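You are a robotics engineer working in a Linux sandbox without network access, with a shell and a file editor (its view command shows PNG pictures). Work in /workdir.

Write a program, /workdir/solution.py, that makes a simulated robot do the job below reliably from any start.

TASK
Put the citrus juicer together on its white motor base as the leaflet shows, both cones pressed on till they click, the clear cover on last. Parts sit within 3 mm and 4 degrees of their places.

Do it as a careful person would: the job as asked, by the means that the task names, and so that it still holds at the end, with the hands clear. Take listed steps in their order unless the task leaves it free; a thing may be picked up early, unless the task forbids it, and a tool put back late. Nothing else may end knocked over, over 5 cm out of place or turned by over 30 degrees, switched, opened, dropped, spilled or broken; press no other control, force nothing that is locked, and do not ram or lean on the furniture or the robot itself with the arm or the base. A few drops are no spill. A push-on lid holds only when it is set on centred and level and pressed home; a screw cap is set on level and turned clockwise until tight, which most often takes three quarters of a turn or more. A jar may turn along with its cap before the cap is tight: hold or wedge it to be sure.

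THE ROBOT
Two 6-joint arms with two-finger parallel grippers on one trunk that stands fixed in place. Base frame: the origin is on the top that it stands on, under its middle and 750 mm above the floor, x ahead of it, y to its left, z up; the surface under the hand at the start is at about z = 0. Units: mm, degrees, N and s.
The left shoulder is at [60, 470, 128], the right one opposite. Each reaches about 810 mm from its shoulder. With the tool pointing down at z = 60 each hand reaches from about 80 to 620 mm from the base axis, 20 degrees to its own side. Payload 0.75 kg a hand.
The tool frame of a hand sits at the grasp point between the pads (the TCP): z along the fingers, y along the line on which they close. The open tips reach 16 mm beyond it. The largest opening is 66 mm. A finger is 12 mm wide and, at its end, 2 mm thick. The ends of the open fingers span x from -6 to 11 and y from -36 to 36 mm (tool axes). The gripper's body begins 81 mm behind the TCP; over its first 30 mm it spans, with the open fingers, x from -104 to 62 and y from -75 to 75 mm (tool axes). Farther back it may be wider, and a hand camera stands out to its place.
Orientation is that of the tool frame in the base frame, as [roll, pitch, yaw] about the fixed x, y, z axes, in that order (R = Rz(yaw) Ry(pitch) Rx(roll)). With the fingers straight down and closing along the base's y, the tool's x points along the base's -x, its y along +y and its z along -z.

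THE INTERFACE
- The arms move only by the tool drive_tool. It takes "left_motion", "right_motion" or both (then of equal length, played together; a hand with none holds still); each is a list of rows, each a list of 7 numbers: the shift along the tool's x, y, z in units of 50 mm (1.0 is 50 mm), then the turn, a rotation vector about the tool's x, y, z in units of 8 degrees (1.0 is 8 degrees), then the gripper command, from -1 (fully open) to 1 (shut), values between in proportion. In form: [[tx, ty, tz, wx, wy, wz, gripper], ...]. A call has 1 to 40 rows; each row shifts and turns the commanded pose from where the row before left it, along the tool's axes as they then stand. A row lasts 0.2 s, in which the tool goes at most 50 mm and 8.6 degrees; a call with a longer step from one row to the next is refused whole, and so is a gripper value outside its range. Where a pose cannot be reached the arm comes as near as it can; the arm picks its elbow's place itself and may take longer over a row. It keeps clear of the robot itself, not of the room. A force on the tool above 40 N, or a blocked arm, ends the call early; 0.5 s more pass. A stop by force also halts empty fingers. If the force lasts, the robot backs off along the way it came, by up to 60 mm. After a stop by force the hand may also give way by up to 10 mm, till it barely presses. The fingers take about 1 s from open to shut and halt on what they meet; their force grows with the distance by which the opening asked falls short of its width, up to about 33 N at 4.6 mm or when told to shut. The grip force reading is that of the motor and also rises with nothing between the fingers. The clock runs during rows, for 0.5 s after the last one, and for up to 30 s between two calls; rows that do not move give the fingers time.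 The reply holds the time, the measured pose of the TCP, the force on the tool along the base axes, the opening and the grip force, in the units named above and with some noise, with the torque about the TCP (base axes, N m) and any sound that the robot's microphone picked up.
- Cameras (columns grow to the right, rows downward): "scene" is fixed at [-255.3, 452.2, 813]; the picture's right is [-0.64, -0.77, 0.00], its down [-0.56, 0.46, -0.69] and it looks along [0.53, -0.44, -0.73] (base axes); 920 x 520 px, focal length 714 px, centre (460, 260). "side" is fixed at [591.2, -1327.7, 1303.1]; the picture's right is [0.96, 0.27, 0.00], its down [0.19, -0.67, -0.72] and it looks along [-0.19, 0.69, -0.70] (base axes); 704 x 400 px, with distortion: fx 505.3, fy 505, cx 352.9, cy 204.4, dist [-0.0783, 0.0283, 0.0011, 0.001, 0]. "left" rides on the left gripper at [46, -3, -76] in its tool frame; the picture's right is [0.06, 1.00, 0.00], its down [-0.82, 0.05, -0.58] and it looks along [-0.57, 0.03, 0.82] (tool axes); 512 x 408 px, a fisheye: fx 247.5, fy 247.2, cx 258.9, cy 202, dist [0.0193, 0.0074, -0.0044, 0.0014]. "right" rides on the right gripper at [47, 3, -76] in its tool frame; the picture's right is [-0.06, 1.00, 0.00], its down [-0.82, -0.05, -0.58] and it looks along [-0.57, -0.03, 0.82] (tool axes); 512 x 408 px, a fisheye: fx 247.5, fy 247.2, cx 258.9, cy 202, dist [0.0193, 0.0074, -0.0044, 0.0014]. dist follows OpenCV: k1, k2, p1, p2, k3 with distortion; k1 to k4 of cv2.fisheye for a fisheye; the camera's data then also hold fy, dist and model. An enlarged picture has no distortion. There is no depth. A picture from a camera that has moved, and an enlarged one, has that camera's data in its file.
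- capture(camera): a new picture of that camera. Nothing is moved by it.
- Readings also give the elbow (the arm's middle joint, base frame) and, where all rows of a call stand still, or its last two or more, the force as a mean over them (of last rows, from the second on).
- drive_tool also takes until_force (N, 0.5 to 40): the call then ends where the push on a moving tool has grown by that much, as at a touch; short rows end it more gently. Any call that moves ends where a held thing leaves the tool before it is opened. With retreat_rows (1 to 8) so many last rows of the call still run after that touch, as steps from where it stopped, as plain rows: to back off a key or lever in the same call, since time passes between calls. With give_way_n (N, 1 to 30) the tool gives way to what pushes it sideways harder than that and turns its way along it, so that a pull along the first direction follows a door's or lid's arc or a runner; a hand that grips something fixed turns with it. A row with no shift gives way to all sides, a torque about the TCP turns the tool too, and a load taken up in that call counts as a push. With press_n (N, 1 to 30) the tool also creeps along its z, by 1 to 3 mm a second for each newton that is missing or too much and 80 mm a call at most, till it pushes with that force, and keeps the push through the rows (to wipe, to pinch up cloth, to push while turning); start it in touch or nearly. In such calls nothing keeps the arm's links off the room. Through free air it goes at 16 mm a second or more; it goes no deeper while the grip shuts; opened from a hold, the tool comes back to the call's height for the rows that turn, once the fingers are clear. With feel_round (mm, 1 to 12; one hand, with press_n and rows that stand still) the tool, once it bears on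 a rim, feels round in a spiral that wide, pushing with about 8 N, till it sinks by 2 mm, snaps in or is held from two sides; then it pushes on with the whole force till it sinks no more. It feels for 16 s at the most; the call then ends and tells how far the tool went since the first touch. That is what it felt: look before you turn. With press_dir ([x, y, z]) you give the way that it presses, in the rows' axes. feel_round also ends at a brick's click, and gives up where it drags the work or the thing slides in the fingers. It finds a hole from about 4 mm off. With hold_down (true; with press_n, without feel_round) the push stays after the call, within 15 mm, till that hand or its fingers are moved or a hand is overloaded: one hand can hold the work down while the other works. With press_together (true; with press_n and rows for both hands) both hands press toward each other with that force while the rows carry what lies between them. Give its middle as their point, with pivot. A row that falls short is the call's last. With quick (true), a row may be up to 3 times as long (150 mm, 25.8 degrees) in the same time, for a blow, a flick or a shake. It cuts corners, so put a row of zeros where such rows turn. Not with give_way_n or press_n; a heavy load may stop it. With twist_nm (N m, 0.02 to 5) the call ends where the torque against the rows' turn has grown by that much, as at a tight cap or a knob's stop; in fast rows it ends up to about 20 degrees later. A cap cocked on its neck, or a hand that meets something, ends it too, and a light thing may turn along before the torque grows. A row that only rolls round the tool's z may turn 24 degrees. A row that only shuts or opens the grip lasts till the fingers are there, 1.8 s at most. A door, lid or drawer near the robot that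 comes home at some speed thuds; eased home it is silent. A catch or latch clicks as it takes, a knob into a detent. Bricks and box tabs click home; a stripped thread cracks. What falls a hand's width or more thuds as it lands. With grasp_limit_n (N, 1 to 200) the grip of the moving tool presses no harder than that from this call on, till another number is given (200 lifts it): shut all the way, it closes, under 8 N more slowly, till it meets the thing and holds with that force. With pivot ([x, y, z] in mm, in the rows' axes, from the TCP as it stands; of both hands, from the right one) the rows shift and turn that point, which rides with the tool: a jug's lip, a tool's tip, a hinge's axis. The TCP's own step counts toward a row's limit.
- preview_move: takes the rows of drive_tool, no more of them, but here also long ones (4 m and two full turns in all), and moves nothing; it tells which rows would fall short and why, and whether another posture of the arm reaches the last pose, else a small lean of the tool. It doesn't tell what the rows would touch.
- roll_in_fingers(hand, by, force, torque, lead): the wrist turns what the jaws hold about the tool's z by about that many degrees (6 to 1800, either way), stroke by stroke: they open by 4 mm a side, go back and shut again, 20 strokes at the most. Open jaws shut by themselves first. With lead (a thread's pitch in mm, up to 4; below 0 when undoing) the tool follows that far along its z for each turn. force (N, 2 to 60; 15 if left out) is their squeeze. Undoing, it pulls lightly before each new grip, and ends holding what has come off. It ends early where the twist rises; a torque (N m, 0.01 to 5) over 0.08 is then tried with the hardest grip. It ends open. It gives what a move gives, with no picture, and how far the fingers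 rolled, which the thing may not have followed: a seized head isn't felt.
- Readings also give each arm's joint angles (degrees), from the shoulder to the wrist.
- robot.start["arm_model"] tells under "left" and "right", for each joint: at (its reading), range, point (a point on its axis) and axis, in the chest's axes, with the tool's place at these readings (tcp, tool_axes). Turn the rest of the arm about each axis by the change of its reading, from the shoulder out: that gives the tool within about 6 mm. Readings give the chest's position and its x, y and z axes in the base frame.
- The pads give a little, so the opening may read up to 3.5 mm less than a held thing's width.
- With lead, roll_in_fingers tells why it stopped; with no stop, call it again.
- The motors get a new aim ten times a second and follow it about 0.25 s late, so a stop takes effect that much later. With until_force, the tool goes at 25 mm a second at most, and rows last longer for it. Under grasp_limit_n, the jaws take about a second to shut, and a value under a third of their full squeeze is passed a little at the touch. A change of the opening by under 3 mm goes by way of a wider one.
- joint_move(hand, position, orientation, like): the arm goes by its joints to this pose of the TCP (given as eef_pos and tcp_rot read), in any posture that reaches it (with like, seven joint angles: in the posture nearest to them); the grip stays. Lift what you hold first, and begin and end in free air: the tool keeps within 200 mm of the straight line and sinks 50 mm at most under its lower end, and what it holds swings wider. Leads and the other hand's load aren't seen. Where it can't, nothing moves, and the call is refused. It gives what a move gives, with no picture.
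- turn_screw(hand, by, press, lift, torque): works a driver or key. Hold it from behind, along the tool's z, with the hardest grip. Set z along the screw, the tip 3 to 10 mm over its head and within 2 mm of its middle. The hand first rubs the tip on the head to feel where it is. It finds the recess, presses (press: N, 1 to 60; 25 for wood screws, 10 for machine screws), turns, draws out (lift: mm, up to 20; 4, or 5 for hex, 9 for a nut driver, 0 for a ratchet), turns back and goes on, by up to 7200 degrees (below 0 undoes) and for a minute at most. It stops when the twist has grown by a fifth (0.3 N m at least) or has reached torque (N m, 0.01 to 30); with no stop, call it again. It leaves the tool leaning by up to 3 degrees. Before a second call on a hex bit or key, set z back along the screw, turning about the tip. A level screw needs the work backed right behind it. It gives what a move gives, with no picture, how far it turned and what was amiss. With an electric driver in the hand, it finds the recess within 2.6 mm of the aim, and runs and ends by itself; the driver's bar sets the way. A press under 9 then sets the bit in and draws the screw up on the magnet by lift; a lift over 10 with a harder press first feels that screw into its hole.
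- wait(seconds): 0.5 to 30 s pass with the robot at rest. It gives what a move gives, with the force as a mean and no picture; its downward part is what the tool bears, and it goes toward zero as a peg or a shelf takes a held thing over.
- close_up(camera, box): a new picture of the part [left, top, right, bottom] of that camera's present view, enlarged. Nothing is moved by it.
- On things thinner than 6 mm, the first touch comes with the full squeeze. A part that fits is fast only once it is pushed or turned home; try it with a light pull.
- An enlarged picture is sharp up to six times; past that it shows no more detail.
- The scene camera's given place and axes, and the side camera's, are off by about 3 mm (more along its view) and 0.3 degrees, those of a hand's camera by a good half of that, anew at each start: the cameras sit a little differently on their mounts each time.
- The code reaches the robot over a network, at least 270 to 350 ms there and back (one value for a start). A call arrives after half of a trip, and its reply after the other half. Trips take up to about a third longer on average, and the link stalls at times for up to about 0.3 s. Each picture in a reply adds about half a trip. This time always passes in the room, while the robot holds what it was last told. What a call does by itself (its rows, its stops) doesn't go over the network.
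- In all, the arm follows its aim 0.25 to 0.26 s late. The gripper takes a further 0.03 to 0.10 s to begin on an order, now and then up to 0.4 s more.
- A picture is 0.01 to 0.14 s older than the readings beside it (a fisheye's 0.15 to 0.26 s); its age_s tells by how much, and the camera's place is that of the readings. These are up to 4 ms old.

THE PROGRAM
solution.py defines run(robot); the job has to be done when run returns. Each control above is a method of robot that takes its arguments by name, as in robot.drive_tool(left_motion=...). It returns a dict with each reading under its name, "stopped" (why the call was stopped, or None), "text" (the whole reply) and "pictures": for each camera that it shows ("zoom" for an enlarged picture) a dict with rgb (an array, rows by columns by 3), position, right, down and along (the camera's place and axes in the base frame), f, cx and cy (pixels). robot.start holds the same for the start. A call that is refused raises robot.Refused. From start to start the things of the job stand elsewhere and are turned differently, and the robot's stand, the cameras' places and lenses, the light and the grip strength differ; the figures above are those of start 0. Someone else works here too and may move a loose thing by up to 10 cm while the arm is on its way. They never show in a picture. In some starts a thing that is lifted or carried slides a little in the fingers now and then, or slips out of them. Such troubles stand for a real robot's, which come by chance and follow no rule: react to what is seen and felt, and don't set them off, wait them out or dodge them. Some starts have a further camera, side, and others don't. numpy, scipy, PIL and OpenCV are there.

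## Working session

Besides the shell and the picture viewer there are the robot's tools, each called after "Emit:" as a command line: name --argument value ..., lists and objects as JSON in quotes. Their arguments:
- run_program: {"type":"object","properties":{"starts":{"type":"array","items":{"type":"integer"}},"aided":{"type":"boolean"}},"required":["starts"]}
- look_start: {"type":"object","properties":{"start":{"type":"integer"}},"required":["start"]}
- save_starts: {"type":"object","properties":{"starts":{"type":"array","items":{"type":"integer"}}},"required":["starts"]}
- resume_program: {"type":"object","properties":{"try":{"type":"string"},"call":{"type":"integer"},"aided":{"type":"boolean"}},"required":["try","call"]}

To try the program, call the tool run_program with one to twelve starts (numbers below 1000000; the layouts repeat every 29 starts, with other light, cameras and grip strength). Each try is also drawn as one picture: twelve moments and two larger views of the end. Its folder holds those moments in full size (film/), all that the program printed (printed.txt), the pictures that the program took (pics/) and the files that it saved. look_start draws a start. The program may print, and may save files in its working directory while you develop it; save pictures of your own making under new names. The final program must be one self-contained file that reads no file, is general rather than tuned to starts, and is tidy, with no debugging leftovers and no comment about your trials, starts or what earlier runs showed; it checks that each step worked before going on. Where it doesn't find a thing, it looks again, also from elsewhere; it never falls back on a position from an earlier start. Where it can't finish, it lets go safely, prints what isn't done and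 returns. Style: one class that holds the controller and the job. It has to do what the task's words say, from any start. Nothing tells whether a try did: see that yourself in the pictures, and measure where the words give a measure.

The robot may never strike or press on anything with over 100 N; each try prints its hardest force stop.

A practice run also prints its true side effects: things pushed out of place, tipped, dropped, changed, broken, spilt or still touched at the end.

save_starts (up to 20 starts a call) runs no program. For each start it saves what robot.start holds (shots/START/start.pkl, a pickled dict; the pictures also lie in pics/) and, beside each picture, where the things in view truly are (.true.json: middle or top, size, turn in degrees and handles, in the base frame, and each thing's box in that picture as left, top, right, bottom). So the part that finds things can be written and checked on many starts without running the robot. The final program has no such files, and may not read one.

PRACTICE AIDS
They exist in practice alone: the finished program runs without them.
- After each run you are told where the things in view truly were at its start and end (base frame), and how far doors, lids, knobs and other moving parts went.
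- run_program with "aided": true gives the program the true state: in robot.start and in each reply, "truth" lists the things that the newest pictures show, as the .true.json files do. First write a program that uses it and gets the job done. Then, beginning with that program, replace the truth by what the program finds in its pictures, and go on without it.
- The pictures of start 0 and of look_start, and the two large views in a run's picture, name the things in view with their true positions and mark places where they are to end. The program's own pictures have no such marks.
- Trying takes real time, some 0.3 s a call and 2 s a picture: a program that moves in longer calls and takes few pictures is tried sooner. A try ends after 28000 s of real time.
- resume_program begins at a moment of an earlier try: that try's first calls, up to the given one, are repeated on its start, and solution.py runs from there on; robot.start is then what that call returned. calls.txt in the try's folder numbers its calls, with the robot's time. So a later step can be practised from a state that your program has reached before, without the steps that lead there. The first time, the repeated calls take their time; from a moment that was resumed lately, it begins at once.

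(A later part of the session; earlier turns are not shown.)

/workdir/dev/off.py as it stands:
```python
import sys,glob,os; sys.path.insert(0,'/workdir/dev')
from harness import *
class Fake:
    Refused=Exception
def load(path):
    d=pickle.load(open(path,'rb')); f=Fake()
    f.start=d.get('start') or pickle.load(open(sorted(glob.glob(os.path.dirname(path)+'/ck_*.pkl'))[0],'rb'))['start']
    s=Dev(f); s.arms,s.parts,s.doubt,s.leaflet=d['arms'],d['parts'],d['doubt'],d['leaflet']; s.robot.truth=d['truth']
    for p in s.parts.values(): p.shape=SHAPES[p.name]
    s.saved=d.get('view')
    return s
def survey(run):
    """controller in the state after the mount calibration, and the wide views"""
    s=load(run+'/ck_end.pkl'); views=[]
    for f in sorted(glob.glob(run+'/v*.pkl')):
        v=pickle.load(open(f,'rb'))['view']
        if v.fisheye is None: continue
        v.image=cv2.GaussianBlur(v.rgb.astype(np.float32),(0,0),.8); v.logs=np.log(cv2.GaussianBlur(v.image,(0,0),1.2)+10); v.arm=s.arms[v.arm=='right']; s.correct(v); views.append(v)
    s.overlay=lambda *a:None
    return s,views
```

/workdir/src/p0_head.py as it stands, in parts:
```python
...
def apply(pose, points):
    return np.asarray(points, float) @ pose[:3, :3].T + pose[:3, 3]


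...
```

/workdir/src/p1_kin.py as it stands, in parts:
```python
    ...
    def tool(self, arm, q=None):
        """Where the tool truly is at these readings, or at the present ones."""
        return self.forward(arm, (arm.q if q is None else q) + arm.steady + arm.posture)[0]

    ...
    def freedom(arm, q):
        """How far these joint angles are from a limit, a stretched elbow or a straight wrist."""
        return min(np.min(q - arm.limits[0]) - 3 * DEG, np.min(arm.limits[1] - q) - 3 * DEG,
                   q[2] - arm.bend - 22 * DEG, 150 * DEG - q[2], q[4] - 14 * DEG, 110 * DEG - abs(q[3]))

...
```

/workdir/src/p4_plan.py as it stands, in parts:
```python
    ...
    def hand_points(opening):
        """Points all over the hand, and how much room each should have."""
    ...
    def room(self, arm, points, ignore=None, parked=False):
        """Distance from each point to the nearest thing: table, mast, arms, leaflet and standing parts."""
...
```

```bash
cd /workdir; grep -v "^.*nudge" runs/019_start43/log.txt | cut -c1-200 | head -230
```

```text
[2 2s] checkpoint spindle
[20 36s]   r measure cover share 1.00 n 72 seen 0.9 surp 1.0 OK shift [-0.2 -0.1 -2.9 -0.9  0.6  0.5] err [  2.8 -11.8  -0. ] tilt 0.0/0
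[20 36s] identify cover (array([ 249.8, -383.8,   -0. ]), 'err [  2.8 -11.8  -0. ] tilt 0.0/0')
[20 36s]   l measure jug share 0.87 n 113 seen 0.9 surp 0.2 OK shift [ 0.3 -1.   0.9 -0.2 -0.2 -0.1] err [-6.3 -1.3  0. ] tilt 0.0/0
[20 36s]   l measure jug share 0.91 n 94 seen 0.7 surp 1.2 OK shift [-1.5 11.4 -1.7  0.9 -0.2 -3.4] err [-5.7 -0.4  0. ] tilt 0.0/0
[20 36s]   r measure jug share 0.81 n 89 seen 0.9 surp 0.7 OK shift [ 9.3 -3.9 -7.9 -0.9 -0.3 -0.6] err [-5.1  0.4 -0. ] tilt 0.0/0
[20 36s] identify jug (array([234. , 168.7,  -0. ]), 'err [-5.1  0.4 -0. ] tilt 0.0/0')
[20 36s]   r measure strainer share 0.80 n 132 seen 1.0 surp 0.5 OK shift [ 1.4 -0.7  1.5  0.   0.2 -0.3] err [ 2.3 -6.6  0. ] tilt 0.0/0
[20 36s]   l measure strainer share 0.84 n 104 seen 1.0 surp 1.0 OK shift [-13.1   3.1  -0.1   0.1   0.6  -0.8] err [ 2.4 -5.1  0. ] tilt 0.0/0
[20 36s] identify strainer (array([ 160.4, -189.1,    0. ]), 'err [ 2.4 -5.1  0. ] tilt 0.0/0')
[20 36s]   l measure base share 0.93 n 151 seen 1.0 surp 1.2 OK shift [ 1.1  1.2  2.1 -0.4  0.3  0.4] err [ 2.8 -1.1  0. ] tilt 0.0/0
[20 36s]   r measure base share 0.83 n 134 seen 1.0 surp 0.9 OK shift [-0.5 -1.6  1.7  0.2 -0.   0.1] err [ 2.4 -2.   0. ] tilt 0.0/0
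[20 36s] identify base (array([188.4,  -4. ,   0. ]), 'err [ 2.4 -2.   0. ] tilt 0.0/0')
[20 36s]   l measure large cone share 1.00 n 30 seen 1.0 surp 0.4 OK shift [ 0.4 -2.3 -1.3 -0.   0.3  0.1] err [ 1.2 -0.1 -0. ] tilt 0.0/0
[20 36s]   l measure large cone share 0.97 n 29 seen 1.0 surp 0.4 OK shift [ 0.9  0.1 -1.5  0.1  0.3  0.1] err [ 2.2 -0.6 -0. ] tilt 0.0/0
[20 36s]   r measure large cone share 1.00 n 32 seen 1.0 surp 0.5 OK shift [ 1.2 -1.5 -1.2 -0.1  0.1  0. ] err [ 2.5 -1.3 -0. ] tilt 0.0/0
[20 36s]   r measure large cone share 1.00 n 32 seen 1.0 surp 0.8 OK shift [ 1.7  1.5  0.3  0.1  0.1 -0.2] err [ 3.4 -0.5 -0. ] tilt 0.0/0
[20 36s] identify large cone (array([428.4,  74.5,  -0. ]), 'err [ 3.4 -0.5 -0. ] tilt 0.0/0')
[20 36s]   r measure small cone share 0.60 n 18 seen 1.0 surp 0.1 OK shift [-1.3  0.1 -0.5  0.   0.1 -0. ] err [ 2.7 -1.5 -0. ] tilt 0.0/0
[20 36s]   l measure small cone share 0.69 n 25 seen 1.0 surp 0.5 NO shift [ 2.4 -1.1  0.6 -0.  -0.   0.1] err [ 2.7 -1.5 -0. ] tilt 0.0/0
[20 36s]   r measure small cone share 0.52 n 16 seen 1.0 surp 0.6 NO shift [ 0.9 -2.3 -0.3 -0.1  0.1 -0.2] err [ 2.7 -1.5 -0. ] tilt 0.0/0
[20 36s]   r measure small cone share 0.53 n 17 seen 1.0 surp 0.5 NO shift [-0.  -1.3 -0.2  0.   0.1 -0.1] err [ 2.7 -1.5 -0. ] tilt 0.0/0
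[20 36s] identify small cone (array([ 403.7, -287.5,   -0. ]), 'err [ 2.7 -1.5 -0. ] tilt 0.0/0')
[20 36s]   l measure spindle share 0.82 n 49 seen 1.0 surp 0.2 OK shift [-1.2 -0.6 -0.2 -0.1  0.1  0. ] err [ 2.8  2.9 -0. ] tilt 0.0/0
[20 36s]   r measure spindle share 0.98 n 53 seen 1.0 surp 0.9 OK shift [ 1.1 -3.2 -0.3  0.  -0.3  0.4] err [ 2.4  0.5 -0. ] tilt 0.0/0
[20 36s] identify spindle (array([316.4, -35.5,  -0. ]), 'err [ 2.4  0.5 -0. ] tilt 0.0/0')
[20 36s]   l measure sweep share 0.87 n 69 seen 1.0 surp 0.5 OK shift [-2.3 -0.1 -0.4 -0.1  0.1 -3.6] err [ 1.8 -1.6 -0. ] tilt 0.0/0
[20 36s]   l measure sweep share 0.80 n 63 seen 1.0 surp 0.2 OK shift [ 0.5  0.2 -0.3 -0.   0.  -0. ] err [ 2.2 -1.6 -0. ] tilt 0.0/0
[20 36s]   l measure sweep share 0.91 n 72 seen 1.0 surp 0.3 OK shift [-0.3  0.2 -0.  -0.   0.  -0. ] err [ 1.9 -1.7 -0. ] tilt 0.0/0
[20 36s]   r measure sweep share 0.81 n 51 seen 0.9 surp 0.3 OK shift [ 1.5 -0.2  0.1 -0.   0.  -0.2] err [ 2.2 -1.8 -0. ] tilt 0.0/0
[20 36s] identify sweep (array([399., 345.,  -0.]), 'err [ 2.2 -1.8 -0. ] tilt 0.0/0')
[20 36s] plan spindle right lean 0 cost 0.0 q [59.3 33.9 69.6 -0.6 77.7 -2.6] 0.8s
[22 61s]   r measure base share 0.97 n 200 seen 1.0 surp 0.9 OK shift [-1.   0.4  2.  -0.   0.2 -1. ] err [ 3.1 -0.9  0. ] tilt 0.0/0
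[22 61s]   r measure spindle share 0.92 n 46 seen 1.0 surp 1.2 OK shift [ 0.8 -1.5  0.2  0.2 -0.3 -0.1] err [ 3.2  0.  -0. ] tilt 0.0/0
[22 61s]   r measure sweep share 0.82 n 60 seen 1.0 surp 0.5 OK shift [-0.4  0.7  0.5 -0.  -0.1  0.4] err [ 2.  -1.5 -0. ] tilt 0.0/0
[22 61s]   r measure large cone share 1.00 n 33 seen 1.0 surp 0.4 OK shift [ 0.3  0.5 -0.6  0.   0.1 -0. ] err [ 2.8 -0.7 -0. ] tilt 0.0/0
[24 64s]   r measure spindle share 0.95 n 154 seen 1.0 surp 1.5 OK shift [ 0.1  0.6  1.6 -0.3 -0.3 -2.6] err [2.7 1.  0. ] tilt 0.0/0
[34 82s]   gauge spindle True share 0.97 n 83 change(tool) [-0.7 -0.9 -0.6  0.4  0.3  0.1] opening 8.6 err [1.8 0.9 0.4] tilt 0.7/0
[36 88s]   gauge spindle True share 0.77 n 64 change(tool) [ 0.   0.1  0.1 -0.1  0.  -0. ] opening 8.6 err [2.1 0.9 0.6] tilt 0.2/0
[37 88s]   r measure base share 0.99 n 195 seen 0.7 surp 0.8 OK shift [ 0.5 -0.7  0.3 -0.1 -0.   0.6] err [2.8 0.1 0. ] tilt 0.0/0
[37 88s]   r measure jug share 0.84 n 65 seen 0.4 surp 0.3 OK shift [ 0.   0.4  0.1 -0.   0.   0. ] err [3.2 0.9 0. ] tilt 0.0/0
[44 100s]   gate 52 calls 7 [188.6  -2.2  47.8]
[52 109s]   gauge spindle True share 0.63 n 45 change(tool) [-2.8  1.3 -0.2 -0.9 -2.1 -0.1] opening 8.6 err [2.3 4.1 0.9] tilt 2.3/1
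[52 109s]   release spindle [-0.4  3.1  0.9]
[56 117s]   r measure base share 1.00 n 272 seen 1.0 surp 0.5 OK shift [ 0.2 -0.1  0.3 -0.  -0.1  0.3] err [2.7 0.1 0. ] tilt 0.0/0
[56 117s]   r measure spindle share 0.73 n 48 seen 1.0 surp 1.1 OK shift [ 1.1 -2.2 -0.2  0.2 -0.1 -0.1] err [ 1.4  2.  -0.2] tilt 0.3/0
[56 117s]   r measure jug share 0.87 n 158 seen 1.0 surp 0.7 OK shift [-0.2  0.6  0.2 -0.1 -0.1  0.1] err [2.1 2.2 0. ] tilt 0.0/0
[56 117s]   r measure sweep share 0.81 n 58 seen 1.0 surp 0.2 OK shift [ 0.  -0.  -0.2 -0.   0.   0.1] err [ 0.3  1.1 -0. ] tilt 0.0/0
[57 117s]   r measure spindle share 0.69 n 112 seen 1.0 surp 0.5 OK shift [ 0.2 -0.3  0.2 -0.1 -0.1  0. ] err [ 1.5  1.9 -0.1] tilt 0.2/0
[57 117s] DONE spindle est [ 0.8  0.8 37.9] true [ 1.  0. 38.] 0
[57 117s] checkpoint jug
[57 117s] plan jug left lean 10 cost 0.0 q [ 59.1   3.7 123.8  -0.3  43.   -0.7] 0.8s
[60 129s]   l measure jug share 0.86 n 164 seen 0.9 surp 1.1 OK shift [ 0.4 -1.1  1.3  0.   0.   0. ] err [1.7 2.  0. ] tilt 0.0/0
[60 129s]   l measure sweep share 0.90 n 75 seen 1.0 surp 0.7 OK shift [ 0.5  0.5  0.3  0.  -0.   0.5] err [-0.3  1.1 -0. ] tilt 0.0/0
[60 129s]   l measure small cone share 0.45 n 18 seen 1.0 surp 0.3 NO shift [-0.5 -0.  -0.6  0.1  0.  -0. ] err [ 1.2  2.7 -0. ] tilt 0.0/0
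[60 129s]   l measure large cone share 1.00 n 25 seen 0.7 surp 0.4 OK shift [-0.1  0.3 -0.5  0.   0.1  0. ] err [ 0.7  1.8 -0. ] tilt 0.0/0
[62 132s]   l measure jug share 0.84 n 180 seen 0.8 surp 1.5 OK shift [ 0.  -0.6  0.9 -0.   0.3  0.1] err [1.9 1.6 0.1] tilt 0.0/0
[72 149s]   gauge jug True share 0.76 n 142 change(tool) [ 0.   0.3 -0.9  0.4 -0.1 -0.1] opening 17.5 err [1.1 1.5 1. ] tilt 0.5/0
[74 157s]   gauge jug True share 0.73 n 134 change(tool) [ 0.1 -0.   0.1 -0.   0.   0. ] opening 17.5 err [2.7 2.1 3.3] tilt 0.2/0
[75 157s]   l measure base share 0.98 n 223 seen 0.9 surp 1.7 OK shift [ 0.2  0.1  1.7 -0.2  0.1 -0. ] err [1.9 0.3 0. ] tilt 0.0/0
[75 157s]   l measure spindle share 0.75 n 42 seen 1.0 surp 1.0 OK shift [ 0.2 -0.2  0.4  0.2  0.3  0.1] err [1.7 1.  0.2] tilt 0.3/0
[75 157s]   l measure large cone share 0.88 n 28 seen 1.0 surp 0.3 OK shift [-0.  -0.2 -0.3 -0.   0.  -0. ] err [ 0.7  0.6 -0. ] tilt 0.0/0
[75 157s]   l measure cover share 0.89 n 51 seen 0.8 surp 1.3 OK shift [-1.5 -1.6  1.  -0.1  0.  -0.1] err [ 1.9 -0.2 -0. ] tilt 0.0/0
[81 168s]   gate 135 calls 6 [188.3  -1.2 130.5]
[87 177s]   gate 122 calls 6 [188.7  -1.  118. ]
[92 185s]   gate 58 calls 5 [187.1  -1.6  53.6]
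[96 188s]   gauge jug True share 0.77 n 128 change(tool) [ 0.1 -0.3 -0.2  0.6  0.3 -0.1] opening 17.3 err [1.8 0.5 1.9] tilt 0.5/0
[96 188s]   release jug [-0.7 -0.7  1.9]
[100 196s]   l measure base share 0.94 n 241 seen 0.9 surp 1.5 OK shift [-0.   0.   1.1 -0.2  0.1 -0.1] err [2.2 0.2 0.1] tilt 0.0/0
[100 196s]   l measure spindle share 0.72 n 44 seen 1.0 surp 0.6 OK shift [ 0.2 -0.1  0.1  0.3 -0.1  0.1] err [3.  0.8 0.3] tilt 0.4/0
[100 196s]   l measure jug share 0.71 n 143 seen 0.8 surp 0.9 OK shift [ 0.5 -0.7  0.7  0.   0.3  0. ] err [ 2.2 -0.   0.5] tilt 0.2/0
[100 196s]   l measure strainer share 0.96 n 131 seen 0.7 surp 0.8 OK shift [-1.1 -0.2 -0.1  0.1 -0.1 -0.1] err [ 1.3 -1.1 -0. ] tilt 0.0/0
[100 196s]   l measure small cone share 0.71 n 27 seen 1.0 surp 0.3 OK shift [ 0.4  0.5 -0.1  0.   0.   0. ] err [ 0.5  2.1 -0. ] tilt 0.0/0
[100 196s]   l measure large cone share 1.00 n 37 seen 1.0 surp 0.3 OK shift [-0.   0.3 -0.2 -0.   0.   0.1] err [ 0.6  0.8 -0. ] tilt 0.0/0
[100 196s]   l measure cover share 0.88 n 69 seen 1.0 surp 0.9 OK shift [ 0.2 -1.3  0.3  0.   0.   0.3] err [ 1.7 -0.5  0. ] tilt 0.0/0
[101 196s]   l measure jug share 0.72 n 141 seen 0.8 surp 0.5 OK shift [-0.2 -0.1  0.1  0.1  0.2 -0. ] err [ 2.2 -0.   0.5] tilt 0.3/0
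[101 196s] DONE jug est [-0.3 -1.3 52.5] true [-0.5 -0.9 52. ] 0
[101 196s] checkpoint strainer
[101 196s] plan strainer right lean 0 cost 0.0 q [ 58.7   2.2 130.2  -0.8  48.9   3.5] 1.9s
[104 210s]   r measure strainer share 0.92 n 210 seen 0.9 surp 1.5 OK shift [ 1.7  0.8  0.5 -0.1 -0.  -0.2] err [ 2.  -0.9 -0. ] tilt 0.0/0
[104 210s]   r measure sweep share 0.81 n 54 seen 1.0 surp 0.9 OK shift [-0.7 -0.1 -1.4 -0.1  0.   0. ] err [ 0.7 -0.5 -0. ] tilt 0.0/0
[104 210s]   r measure small cone share 1.00 n 20 seen 0.6 surp 1.0 OK shift [ 1.6 -1.1  0.3 -0.  -0.  -0. ] err [ 2.1  1.4 -0. ] tilt 0.0/0
[104 210s]   r measure large cone share 0.97 n 35 seen 1.0 surp 0.4 OK shift [ 0.4 -0.3 -0.1  0.   0.  -0.1] err [ 1.1  1.  -0. ] tilt 0.0/0
[104 210s]   r measure cover share 1.00 n 70 seen 0.6 surp 1.0 OK shift [ 0.7  0.  -0.3 -0.1  0.2  0.3] err [ 3.  -0.4 -0. ] tilt 0.0/0
[106 215s]   r measure strainer share 0.97 n 249 seen 0.8 surp 1.6 OK shift [ 0.8  1.   0.3 -0.  -0.1 -0.2] err [ 2.5 -0.6 -0. ] tilt 0.0/0
[113 226s]   gauge strainer True share 0.96 n 283 change(tool) [-1.  -2.5  5.6  4.7  0.3  0.8] opening 10.4 err [3.6 0.5 8.7] tilt 5.1/5
[115 234s]   gauge strainer True share 0.89 n 262 change(tool) [ 0.1 -0.1  0.3  0.2  0.2 -0. ] opening 10.3 err [1.4 0.6 0.1] tilt 0.2/0
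[116 234s]   r measure base share 0.69 n 47 seen 1.0 surp 0.5 OK shift [-0.1 -0.5 -0.1 -0.   0.   0. ] err [ 2.6  0.1 -0. ] tilt 0.0/0
[116 234s]   r measure jug share 0.37 n 23 seen 1.0 surp 0.8 NO shift [-0.1  0.2  0.1 -0.4 -0.   0.2] err [ 2.7 -0.2  0.5] tilt 0.3/0
[116 234s]   r measure sweep share 0.75 n 49 seen 0.9 surp 0.3 OK shift [-0.4  0.1 -0.3 -0.   0.  -0.1] err [ 0.8 -0.3  0. ] tilt 0.0/0
[120 243s]   gate 135 calls 4 [189.4  -2.  130. ]
[123 247s]   gate 122 calls 3 [189.3  -2.3 117.2]
[129 255s]   gate 112 calls 6 [188.8  -2.  108.1]
[134 261s]   gauge strainer True share 0.90 n 255 change(tool) [-0.1  0.   0.   0.1 -0.1  0. ] opening 10.3 err [1.6 1.4 0.1] tilt 0.1/0
[134 261s]   release strainer [0.  0.3 0.4]
[138 269s]   r measure base share 0.66 n 35 seen 1.0 surp 0.4 NO shift [ 0.  -0.1 -0.1  0.1  0.1  1.7] err [ 2.6  0.1 -0. ] tilt 0.0/0
[138 269s]   r measure spindle share 1.00 n 31 seen 0.9 surp 0.7 OK shift [-0.6 -0.1  0.1  0.  -0.2 -0. ] err [3.3 0.7 0.1] tilt 0.5/0
[138 269s]   r measure jug share 0.20 n 3 seen 1.0 surp 0.7 NO shift [ 0.1 -0.6 -0.1 -0.  -0.   0.2] err [ 2.7 -0.2  0.5] tilt 0.3/0
[138 269s]   r measure strainer share 0.90 n 281 seen 0.8 surp 0.7 OK shift [ 0.5 -1.   0.4  0.   0.1 -0. ] err [ 1.9  0.7 -0.1] tilt 0.1/0
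[138 269s]   r measure sweep share 0.82 n 60 seen 1.0 surp 0.1 OK shift [ 0.1  0.  -0.  -0.   0.  -0. ] err [ 0.7 -0.1  0. ] tilt 0.0/0
[138 269s]   r measure large cone share 0.96 n 22 seen 0.6 surp 0.6 OK shift [ 0.5 -0.4  0.  -0.  -0.   0. ] err [ 1.4  1.2 -0. ] tilt 0.0/0
[139 269s]   r measure strainer share 0.92 n 244 seen 0.8 surp 0.4 OK shift [ 0.1 -0.   0.1 -0.  -0.2 -0. ] err [ 1.9  0.7 -0. ] tilt 0.0/0
[139 269s] DONE strainer est [  0.3  -0.6 100. ] true [  1.  -1. 100.] 0
[139 269s] checkpoint sweep
[139 269s] plan sweep left lean 10 cost 0.2 q [ 19.8  13.3 115.2  -9.   44.6  43. ] 0.6s
[142 280s]   l measure sweep share 1.00 n 107 seen 1.0 surp 0.4 OK shift [-0.1  0.1 -0.1  0.  -0.1  0.2] err [ 0.7 -0.1 -0. ] tilt 0.0/0
[144 284s]   l measure sweep share 0.78 n 119 seen 1.0 surp 0.9 OK shift [ 0.1 -0.1 -0.4  0.1 -0.  -0.2] err [ 0.7 -0.2 -0. ] tilt 0.0/0
[152 298s]   gauge sweep True share 0.94 n 176 change(tool) [-0.1  0.6  1.4 -0.1 -1.2 -0.2] opening 2.1 err [ 1.9  0.9 -1.1] tilt 1.0/0
[153 302s] !! drive_tool stopped in row 13 (left hand): the held thing left the tool; the commanded pose is now the measured one ['stopped in row 13 (left hand): the held thing left the tool; the comm
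[154 303s] TROUBLE the left arm was stopped (stopped in row 13 (left hand): the held thing left the tool; the commanded pose is now the measured one)
[154 303s] checkpoint trouble154
[172 338s]   l measure base share 0.90 n 62 seen 1.0 surp 0.4 OK shift [ 0.5  0.1 -0.1 -0.1 -0.   0. ] err [ 2.5  0.3 -0. ] tilt 0.0/0
[172 338s]   l measure spindle share 0.70 n 19 seen 1.0 surp 0.8 OK shift [ 0.2  0.5 -0.6 -0.2  0.1 -0. ] err [3.2 0.9 0.1] tilt 0.4/0
[172 338s]   l measure jug share 0.07 n 2 seen 1.0 surp 0.2 NO shift [-0.1  0.2 -0.1  0.  -0.  -0. ] err [ 2.6 -0.1  0.5] tilt 0.3/0
[172 338s]   l measure strainer share 0.84 n 136 seen 1.0 surp 0.6 OK shift [ 0.3 -0.4  0.1 -0.1  0.1  0. ] err [2.  0.6 0. ] tilt 0.0/0
[172 338s]   l measure large cone share 1.00 n 21 seen 0.7 surp 0.3 OK shift [-0.3  0.  -0.2  0.   0.   0. ] err [ 1.3  1.2 -0. ] tilt 0.0/0
[172 338s]   l measure small cone share 0.81 n 29 seen 1.0 surp 0.3 OK shift [ 0.6  0.3 -0.2  0.  -0.   0. ] err [ 2.5  1.6 -0. ] tilt 0.0/0
[172 338s]   l measure large cone share 1.00 n 27 seen 0.9 surp 0.3 OK shift [-0.3  0.1 -0.2  0.   0.  -0. ] err [ 1.3  1.2 -0. ] tilt 0.0/0
[172 338s]   l measure large cone share 0.93 n 28 seen 1.0 surp 0.2 OK shift [-0.1 -0.2 -0.1 -0.   0.   0. ] err [ 1.3  1.2 -0. ] tilt 0.0/0
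[172 338s]   r measure base share 0.71 n 50 seen 1.0 surp 0.4 OK shift [-0.2  0.5  0.3  0.1 -0.   0. ] err [ 2.5  0.3 -0. ] tilt 0.0/0
[172 338s]   r measure spindle share 1.00 n 28 seen 1.0 surp 0.1 OK shift [-0.1 -0.  -0.  -0.  -0.   0. ] err [3.1 0.9 0.1] tilt 0.5/0
[172 338s]   r measure jug share 0.31 n 5 seen 1.0 surp 0.1 NO shift [ 0.   0.1  0.1 -0.   0.   0. ] err [ 2.6 -0.1  0.5] tilt 0.3/0
[172 338s]   r measure strainer share 0.84 n 139 seen 1.0 surp 0.4 OK shift [ 0.1  0.2 -0.1 -0.1  0.  -0. ] err [1.9 0.6 0. ] tilt 0.0/0
[172 338s]   r measure small cone share 0.55 n 17 seen 1.0 surp 0.5 NO shift [-0.4 -0.7 -0.1 -0.   0.  -0.1] err [ 2.5  1.6 -0. ] tilt 0.0/0
[172 338s]   r measure base share 0.69 n 24 seen 0.5 surp 0.3 OK shift [-0.   0.4  0.2  0.   0.  -0. ] err [ 2.5  0.3 -0. ] tilt 0.0/0
[172 338s]   r measure small cone share 0.55 n 17 seen 1.0 surp 0.6 NO shift [-0.7 -0.6 -0.2 -0.   0.  -0.1] err [ 2.6  1.6 -0. ] tilt 0.0/0
[172 338s]   r measure large cone share 1.00 n 32 seen 1.0 surp 0.5 OK shift [-0.2 -0.4 -0.5 -0.   0.   0. ] err [ 1.3  1.1 -0.1] tilt 0.0/0
[172 338s]   r measure cover share 0.99 n 72 seen 0.9 surp 0.9 OK shift [-0.2  0.5 -0.5 -0.   0.2  0. ] err [ 3.3 -0.2 -0. ] tilt 0.0/0
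[172 338s]   r measure small cone share 0.50 n 15 seen 1.0 surp 0.2 NO shift [-0.3  0.3 -0.1  0.   0.   0. ] err [ 2.6  1.6 -0. ] tilt 0.0/0
[172 338s]   r measure large cone share 1.00 n 32 seen 1.0 surp 0.3 OK shift [ 0.6 -0.1  0.1  0.  -0.  -0. ] err [ 1.3  1.2 -0.1] tilt 0.0/0
[172 338s]   l measure sweep share 0.91 n 72 seen 1.0 surp 0.7 OK shift [-1.5 -0.4 -0.1 -0.   0.  -5.7] err [ 0.3 -0.1 -0. ] tilt 0.0/0
[172 338s]   l measure sweep share 0.85 n 67 seen 1.0 surp 0.2 OK shift [-0.   0.5 -0.  -0.   0.  -0.2] err [ 0.3  0.  -0. ] tilt 0.0/0
[172 338s]   l measure sweep share 0.86 n 68 seen 1.0 surp 0.2 OK shift [-0.1  0.2 -0.1 -0.   0.  -0.2] err [ 0.3  0.1 -0. ] tilt 0.0/0
[172 338s]   r measure sweep share 0.81 n 54 seen 1.0 surp 0.2 OK shift [-0.2 -0.1 -0.2 -0.   0.   0.2] err [ 0.2  0.1 -0. ] tilt 0.0/0
[172 338s] identify sweep (array([420.8, 277.1,  -0. ]), 'err [ 0.2  0.1 -0. ] tilt 0.0/0')
[172 338s] plan sweep left lean 10 cost 0.3 q [ 28.   20.9 103.1  -5.3  47.5  23.8] 0.6s
[174 347s]   l measure sweep share 1.00 n 109 seen 1.0 surp 0.6 OK shift [ 0.3  0.2 -0.1 -0.  -0.1  0.6] err [ 0.4  0.2 -0. ] tilt 0.0/0
[174 347s]   l measure large cone share 0.97 n 36 seen 1.0 surp 0.8 OK shift [-0.5  0.5 -0.6  0.1  0.  -0.1] err [ 1.3  1.3 -0.1] tilt 0.0/0
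[176 351s]   l measure sweep share 0.82 n 125 seen 1.0 surp 0.8 OK shift [ 0.4 -0.  -0.4 -0.  -0.  -0. ] err [ 0.7 -0.1 -0. ] tilt 0.0/0
[183 362s]   gauge sweep True share 0.93 n 172 change(tool) [-0.2 -0.2  1.1 -0.2 -1.1  0.1] opening 2.0 err [ 1.2  0.7 -0.7] tilt 0.8/0
[185 371s]   gauge sweep True share 0.77 n 124 change(tool) [ 0.  -0.   1.9 -0.1 -2.1  0.1] opening 2.0 err [2.5 1.  2.5] tilt 1.8/1
[186 371s]   l measure strainer share 0.93 n 207 seen 0.5 surp 1.5 OK shift [ 0.2 -0.1  1.3 -0.2  0.1 -0. ] err [2.  0.5 0.4] tilt 0.1/0
[186 371s]   l measure large cone share 0.97 n 33 seen 0.9 surp 0.4 OK shift [-0.1 -0.2 -0.2 -0.   0.  -0. ] err [ 1.3  1.  -0.1] tilt 0.0/0
[192 382s]   gate 135 calls 6 [188.3  -2.2 130.6]
[196 388s]   gate 122 calls 4 [188.7  -2.3 118.2]
[204 397s]   gauge sweep True share 0.81 n 135 change(tool) [ 0.   0.1  0.4 -0.3 -0.5 -0.1] opening 2.0 err [2.5 0.4 0.8] tilt 0.7/0
[204 397s]   release sweep [ 0.3 -0.9  0.8]
[208 404s]   l measure spindle share 0.96 n 27 seen 1.0 surp 0.7 OK shift [-0.2 -0.4  0.2  0.2  0.3  0.1] err [3.2 0.6 0.2] tilt 0.6/0
[208 404s]   l measure strainer share 0.94 n 255 seen 0.6 surp 0.6 OK shift [-0.   0.1  0.2 -0.1  0.2 -0. ] err [2.  0.5 0.4] tilt 0.1/0
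[208 404s]   l measure sweep share 0.87 n 92 seen 1.0 surp 0.3 OK shift [ 0.3 -0.3 -0.1  0.  -0.  -0.1] err [ 2.7  0.2 -0. ] tilt 0.0/0
[208 404s]   l measure small cone share 0.82 n 31 seen 1.0 surp 0.6 OK shift [-0.9 -0.1 -0.4  0.   0.  -0.1] err [ 2.3  1.5 -0. ] tilt 0.0/0
[208 404s]   l measure large cone share 1.00 n 28 seen 0.8 surp 0.1 OK shift [-0.1  0.  -0.1 -0.   0.   0. ] err [ 1.3  1.  -0.1] tilt 0.0/0
[208 404s]   l measure cover share 0.92 n 78 seen 1.0 surp 1.0 OK shift [-0.5 -0.5  0.6 -0.  -0.   0.1] err [ 3.  -0.4 -0. ] tilt 0.0/0
[209 404s]   l measure sweep share 0.88 n 93 seen 1.0 surp 0.2 OK shift [-0.1 -0.  -0.1 -0.   0.1 -0. ] err [ 2.8  0.2 -0.1] tilt 0.0/0
[209 404s] DONE sweep est [  0.9  -1.1 103.9] true [  0.6  -1.1 104. ] 0
[209 404s] checkpoint small cone
[209 404s] plan small cone right lean 0 cost 0.0 q [ 28.3  17.9 107.5  -0.7  55.9  -7.3] 0.8s
[212 416s]   r measure small cone share 0.75 n 27 seen 1.0 surp 0.8 OK shift [ 0.9 -0.8 -0.1 -0.1 -0.   0.1] err [ 2.7  1.2 -0. ] tilt 0.0/0
[214 419s]   r measure small cone share 0.82 n 137 seen 1.0 surp 1.7 OK shift [ 1.3  0.7  0.2  0.1 -0.1  0.1] err [ 3.5  1.4 -0. ] tilt 0.0/0
[222 433s]   gauge small cone True share 0.63 n 67 change(tool) [-0.8  0.5  0.2 -0.6 -0.9 -0. ] opening 38.6 err [ 3.3  2.  -0.2] tilt 0.9/1
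[224 442s]   gauge small cone True share 0.62 n 67 change(tool) [-0.4 -0.2  0.2  0.6 -0.6  0. ] opening 38.6 err [3.2 0.8 0.7] tilt 1.0/1
[225 442s]   r measure strainer share 0.91 n 241 seen 0.7 surp 1.0 OK shift [-0.1 -0.7 -0.  -0.3 -0.  -0. ] err [2.3 0.3 0.4] tilt 0.1/0
[225 442s]   r measure sweep share 0.87 n 26 seen 1.0 surp 0.4 OK shift [-0.  -0.  -0.3  0.1 -0.1 -0. ] err [ 3.  -0.  -0.2] tilt 0.0/0
[231 453s]   gate 135 calls 6 [188.7  -2.2 130.9]
[234 457s] !! drive_tool None ['heard: snap']
[235 457s]   gauge small cone True share 0.67 n 71 change(tool) [-0.1  0.   0.   0.  -0.2  0. ] opening 38.6 err [2.5 1.2 0.8] tilt 0.4/1
[235 457s]   release small cone [ 0.3  0.7 -0.2]
[239 465s]   r measure strainer share 0.95 n 276 seen 0.9 surp 0.6 OK shift [ 0.2 -0.3 -0.  -0.2 -0.1 -0. ] err [2.4 0.2 0.4] tilt 0.1/0
[239 465s]   r measure sweep share 0.91 n 29 seen 1.0 surp 0.4 OK shift [-0.   0.3 -0.1  0.1 -0.   0.2] err [ 3.   0.1 -0.2] tilt 0.1/0
[239 465s]   r measure small cone share 0.88 n 50 seen 1.0 surp 0.8 OK shift [-0.3 -0.4 -0.7  0.3  0.  -0. ] err [ 3.3 -0.2 -0.3] tilt 0.1/0
[240 465s]   r measure small cone share 0.73 n 122 seen 1.0 surp 1.2 OK shift [-0.1  0.   0.4  1.1  0.1 -1.5] err [ 3.2 -0.2 -0.1] tilt 0.7/0
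[240 465s] DONE small cone est [  0.4  -0.3 121.9] true [  0.   0. 122.] 0
[240 465s] checkpoint large cone
[240 465s] plan large cone left lean 10 cost 0.0 q [47.4 36.6 75.6 -0.8 58.4  2.4] 0.7s
[243 477s]   l measure large cone share 0.82 n 36 seen 1.0 surp 0.3 OK shift [-0.1 -0.1 -0.2 -0.   0.   0.2] err [ 1.6  1.2 -0.1] tilt 0.0/0
[245 480s]   l measure large cone share 0.63 n 99 seen 1.0 surp 1.0 OK shift [-0.1 -0.6 -0.2 -0.1 -0.1  1.1] err [ 1.6  1.  -0.1] tilt 0.0/0
[254 496s]   gauge large cone True share 0.88 n 74 change(tool) [-0.1 -0.4  0.9  0.3 -0.8 -0. ] opening 56.0 err [ 1.8  0.6 -0.8] tilt 0.6/1
[256 503s]   gauge large cone True share 0.81 n 68 change(tool) [-0.  -0.1  0.   0.2  0.4 -0. ] opening 56.0 err [3.3 0.8 2.3] tilt 0.5/1
[257 503s]   l measure strainer share 0.96 n 193 seen 0.9 surp 0.8 OK shift [ 0.   0.1  0.4  0.1  0.2 -0. ] err [2.5 0.2 0.4] tilt 0.1/0
[257 503s]   l measure sweep share 0.96 n 24 seen 1.0 surp 0.4 OK shift [-0.   0.1 -0.1 -0.1 -0.1 -0.3] err [ 3.1  0.1 -0.2] tilt 0.1/0
[257 503s]   l measure small cone share 1.00 n 21 seen 1.0 surp 0.8 OK shift [ 0.1 -0.3  0.3  0.1  0.  -0. ] err [ 3.3 -0.3  0. ] tilt 0.7/0
[257 503s]   l measure cover share 0.93 n 68 seen 1.0 surp 0.6 OK shift [-0.7 -0.4  0.3  0.  -0.  -0. ] err [ 3.6 -0.6  0. ] tilt 0.0/0
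[270 523s]   gate 138 calls 13 [188.8  -2.2 134.6]
[276 531s] !! drive_tool None ['heard: snap']
[277 531s]   gauge large cone True share 0.93 n 78 change(tool) [ 0.1 -0.1  0.   0.2  0.1 -0. ] opening 56.0 err [3.  0.5 1.5] tilt 1.5/1
[277 531s]   release large cone [-0.3  0.9  0.8]
[280 535s]   l measure strainer share 0.86 n 261 seen 0.9 surp 0.8 OK shift [ 0.2  0.1  0.1  0.1  0.3 -0. ] err [2.6 0.2 0.4] tilt 0.1/0
[280 535s]   l measure sweep share 1.00 n 18 seen 1.0 surp 0.7 OK shift [-0.1  0.4 -0.2 -0.1 -0.  -0.3] err [ 3.1 -0.6 -0.2] tilt 0.1/0
[280 535s]   l measure large cone share 0.78 n 54 seen 1.0 surp 0.7 OK shift [ 0.9 -0.8  0.1 -0.1 -0.   0.1] err [ 2.7 -0.2 -0.2] tilt 0.0/0
[280 535s]   l measure cover share 0.90 n 66 seen 1.0 surp 0.7 OK shift [-0.6 -0.5  0.4  0.  -0.  -0. ] err [ 3.5 -0.6  0. ] tilt 0.0/0
[281 535s]   l measure large cone share 0.67 n 105 seen 1.0 surp 1.1 OK shift [ 0.1  0.4  0.8 -0.3 -0.  -0.2] err [2.9 0.2 0.2] tilt 0.1/0
[281 535s] DONE large cone est [  1.1   0.2 125.2] true [  1.   0. 125.] 0
[281 535s] checkpoint cover
[281 535s] plan cover right lean 10 cost 1.2 q [  18.3  -18.2  138.7   10.    64.4 -113.3] 0.6s
[284 550s]   r measure base share 0.59 n 42 seen 0.6 surp 0.3 NO shift [ 0.7 -0.1 -0.3  0.  -0.  -0. ] err [2.7 0.  0. ] tilt 0.0/0
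[284 550s]   r measure spindle share 0.64 n 7 seen 1.0 surp 0.2 NO shift [ 0.1  0.2  0.3  0.   0.  -0. ] err [2.4 0.5 0.2] tilt 0.6/0
[284 550s]   r measure strainer share 0.78 n 38 seen 0.5 surp 0.5 OK shift [ 1.1  0.2  0.1  0.1  0.1 -0.2] err [2.5 0.3 0.4] tilt 0.1/0
[284 550s]   r measure sweep share 0.86 n 6 seen 0.6 surp 0.3 NO shift [-0.1 -0.2 -0.3 -0.1 -0.1 -0. ] err [ 3.  -0.5 -0.3] tilt 0.1/0
[284 550s]   r measure large cone share 0.97 n 28 seen 0.8 surp 0.7 OK shift [ 0.2 -0.2 -0.7  0.2  0.  -0. ] err [2.9 0.2 0.1] tilt 0.1/0
[284 550s]   r measure cover share 1.00 n 108 seen 1.0 surp 2.2 OK shift [ 1.   1.4 -1.1  0.1  0.  -2.5] err [ 4.  -0.4  0. ] tilt 0.0/0
[286 555s]   r measure cover share 1.00 n 148 seen 0.9 surp 2.0 OK shift [ 0.9  0.8 -0.2 -0.2  0.2  0.1] err [ 4.5 -0.2 -0. ] tilt 0.0/0
[293 567s]   gauge cover True share 1.00 n 118 change(tool) [-2.2  1.1 -0.  -0.5 -0.2 -0.1] opening 22.2 err [4.  1.  0.4] tilt 0.6/0
[295 574s]   gauge cover True share 0.96 n 112 change(tool) [-1.2  0.1  0.2  0.  -1.1  0. ] opening 22.0 err [2.9 1.2 1.6] tilt 1.2/1
[296 574s]   r measure strainer share 0.87 n 192 seen 1.0 surp 1.3 OK shift [ 0.4 -1.2 -0.5 -0.3 -0.1  0.1] err [2.8 0.2 0.3] tilt 0.1/0
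[296 574s]   r measure sweep share 0.62 n 10 seen 1.0 surp 0.3 NO shift [0.  0.1 0.1 0.  0.  0.1] err [ 3.3 -0.5 -0.3] tilt 0.0/0
[296 574s]   r measure large cone share 0.83 n 40 seen 1.0 surp 0.6 OK shift [-0.1 -0.1 -0.2  0.2  0.  -0. ] err [ 3.2  0.1 -0. ] tilt 0.1/0
[308 594s]   gate 122 calls 12 [189.6  -2.  118.7]
[312 598s]   gauge cover True share 0.91 n 105 change(tool) [ 0.1 -0.  -0.   0.   0.1 -0. ] opening 22.0 err [ 2.3  1.5 -0.2] tilt 0.1/0
[312 598s]   release cover [ 0.8 -0.2  0.1]
[316 605s]   r measure strainer share 0.69 n 190 seen 1.0 surp 0.7 OK shift [-0.  -0.5 -0.  -0.2 -0.1  0.1] err [2.8 0.  0.3] tilt 0.1/0
[316 605s]   r measure sweep share 0.42 n 8 seen 1.0 surp 0.2 NO shift [-0.  -0.1 -0.1 -0.   0.   0.2] err [ 3.3 -0.6 -0.3] tilt 0.0/0
[316 605s]   r measure large cone share 0.81 n 51 seen 1.0 surp 0.6 OK shift [-0.3  0.2 -0.1  0.1 -0.1  0.1] err [ 3.   0.2 -0. ] tilt 0.1/0
[316 605s]   r measure cover share 0.88 n 136 seen 1.0 surp 0.8 OK shift [ 0.4 -1.1 -0.3 -0.1 -0.  -0. ] err [ 2.6  0.6 -0.5] tilt 0.0/0
[317 605s]   r measure cover share 0.88 n 136 seen 1.0 surp 0.1 OK shift [ 0. -0. -0. -0. -0. -0.] err [ 2.6  0.5 -0.5] tilt 0.1/0
[317 605s] DONE cover est [  1.6  -1.6 115.5] true [  2.  -2. 116.] 0
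```

```bash
cd /workdir; cat > /tmp/t.py <<'E'
import sys; sys.path.insert(0,'/workdir/dev')
from off import *
for r in ('40','41'):
    s=load('runs/019_start%s/ck_trouble2.pkl'%r)
    for a in s.arms:
        print(a.name,s.tool(a)[:3,3],a.q/DEG, s.freedom(a,a.q)/DEG)
        p,w=s.hand_points(66)
        g=s.room(a,apply(s.tool(a),p)); print(g.min(), p[g.argmin()])
E
python3 /tmp/t.py; python3 - <<'E'
import pickle,numpy as np
for i in range(29):
    d=pickle.load(open('/workdir/shots/%d/start.pkl'%i,'rb'))
    print(i,d['left_eef_pos'],d['right_eef_pos'],d['left_tcp_rot'],d['right_tcp_rot'])
E
```

```text
left [299.9 189.4 300.3] [ 49.5   4.2  70.9  -0.  105.5  49.5] 17.496728537971663
-16.737441585386648 [ 22. -75. -60.]
right [289.5 -18.8 229.9] [ 63.   35.9  36.    0.  109.   62.9] 2.7781864840767505
-15.592015503628517 [   0.   75. -150.]
left [323.5 145.9 232.9] [50.9 12.  73.5 -0.  95.1 50.8] 27.93991014641861
-20.53485742708122 [  35.  -75. -150.]
right [284.1 -60.3 263.7] [ 61.3  25.5  47.   -0.  108.1  61.3] 13.772877318963921
-20.326451422999128 [-35.  75. -81.]
0 [309.4, 172.9, 231.8] [337.2, -107.4, 231.0] [179.4, -0.5, -180.0] [-179.5, -0.4, -179.9]
1 [342.3, 241.3, 271.9] [288.9, -26.2, 229.8] [179.6, -0.4, -180.0] [-179.2, -0.4, -179.9]
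2 [329.4, 130.6, 232.4] [340.6, -96.8, 231.8] [179.5, -0.4, -180.0] [-179.3, -0.5, -179.9]
3 [365.0, 205.2, 231.9] [345.9, -75.2, 230.3] [179.5, -0.5, 180.0] [-179.3, -0.4, -179.9]
4 [377.2, 299.3, 233.3] [349.5, -58.6, 231.8] [179.8, -0.6, -180.0] [-179.4, -0.4, -179.9]
5 [346.1, 234.9, 232.6] [343.5, -88.2, 230.8] [179.5, -0.5, 179.8] [-179.4, -0.4, 180.0]
6 [314.8, 164.0, 280.8] [333.5, -120.1, 231.4] [179.4, -0.4, 180.0] [-179.4, -0.4, -180.0]
7 [323.8, 145.1, 232.1] [343.7, -86.5, 230.9] [179.5, -0.3, -179.9] [-179.4, -0.4, -179.8]
8 [360.7, 211.7, 231.8] [348.9, -61.6, 230.0] [179.6, -0.6, -180.0] [-179.3, -0.5, -179.9]
9 [308.5, 174.9, 257.4] [351.5, -43.4, 231.1] [179.5, -0.4, -179.9] [-179.3, -0.4, -179.9]
10 [329.4, 258.3, 264.9] [350.2, -53.1, 230.1] [179.6, -0.5, 179.9] [-179.3, -0.5, -179.9]
11 [296.8, 194.4, 291.3] [289.5, -20.1, 257.7] [179.5, -0.4, -180.0] [-179.3, -0.3, -179.9]
12 [323.0, 145.8, 233.0] [331.3, -126.2, 232.5] [179.5, -0.3, -180.0] [-179.3, -0.4, -180.0]
13 [267.4, 113.2, 288.9] [323.7, -143.6, 281.1] [179.4, -0.3, 180.0] [-179.5, -0.3, -179.9]
14 [338.8, 246.1, 257.2] [281.5, -70.7, 281.6] [179.6, -0.5, 179.9] [-179.4, -0.2, 180.0]
15 [331.5, 125.2, 231.9] [305.1, -179.9, 258.4] [179.5, -0.4, 180.0] [-179.4, -0.3, -179.9]
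16 [373.3, 274.1, 233.6] [283.4, -61.8, 267.7] [179.8, -0.5, -180.0] [-179.3, -0.4, -179.9]
17 [291.9, 200.6, 285.0] [349.3, -59.8, 230.5] [179.6, -0.4, 180.0] [-179.4, -0.5, -179.9]
18 [341.5, 242.4, 233.4] [350.6, -53.1, 231.5] [179.6, -0.4, -180.0] [-179.3, -0.4, -180.0]
19 [343.0, 239.2, 232.5] [338.2, -106.3, 254.9] [179.5, -0.5, 179.9] [-179.5, -0.4, -179.8]
20 [314.0, 164.3, 231.7] [281.4, -70.9, 277.1] [179.4, -0.5, -180.0] [-179.4, -0.2, -180.0]
21 [314.9, 162.1, 232.2] [344.3, -83.9, 230.8] [179.5, -0.3, 179.9] [-179.4, -0.4, -179.9]
22 [333.5, 120.4, 232.6] [327.3, -135.5, 254.9] [179.4, -0.4, -180.0] [-179.4, -0.4, -179.9]
23 [330.9, 256.6, 233.8] [349.3, -62.7, 231.4] [179.6, -0.4, 180.0] [-179.3, -0.4, -179.9]
24 [318.9, 154.7, 232.0] [331.7, -123.9, 231.3] [179.6, -0.4, 180.0] [-179.3, -0.5, -179.9]
25 [373.7, 258.3, 232.8] [396.2, -470.3, 229.9] [179.6, -0.3, 179.9] [180.0, -0.6, -179.9]
26 [311.5, 169.8, 233.0] [328.4, -133.7, 231.7] [179.6, -0.3, 180.0] [-179.4, -0.3, -180.0]
27 [318.3, 381.2, 287.1] [395.4, -470.5, 204.6] [179.7, -0.5, 180.0] [-179.9, -0.6, -179.8]
28 [339.5, 102.3, 231.4] [320.9, -149.4, 261.0] [179.4, -0.4, -180.0] [-179.6, -0.3, 180.0]
```

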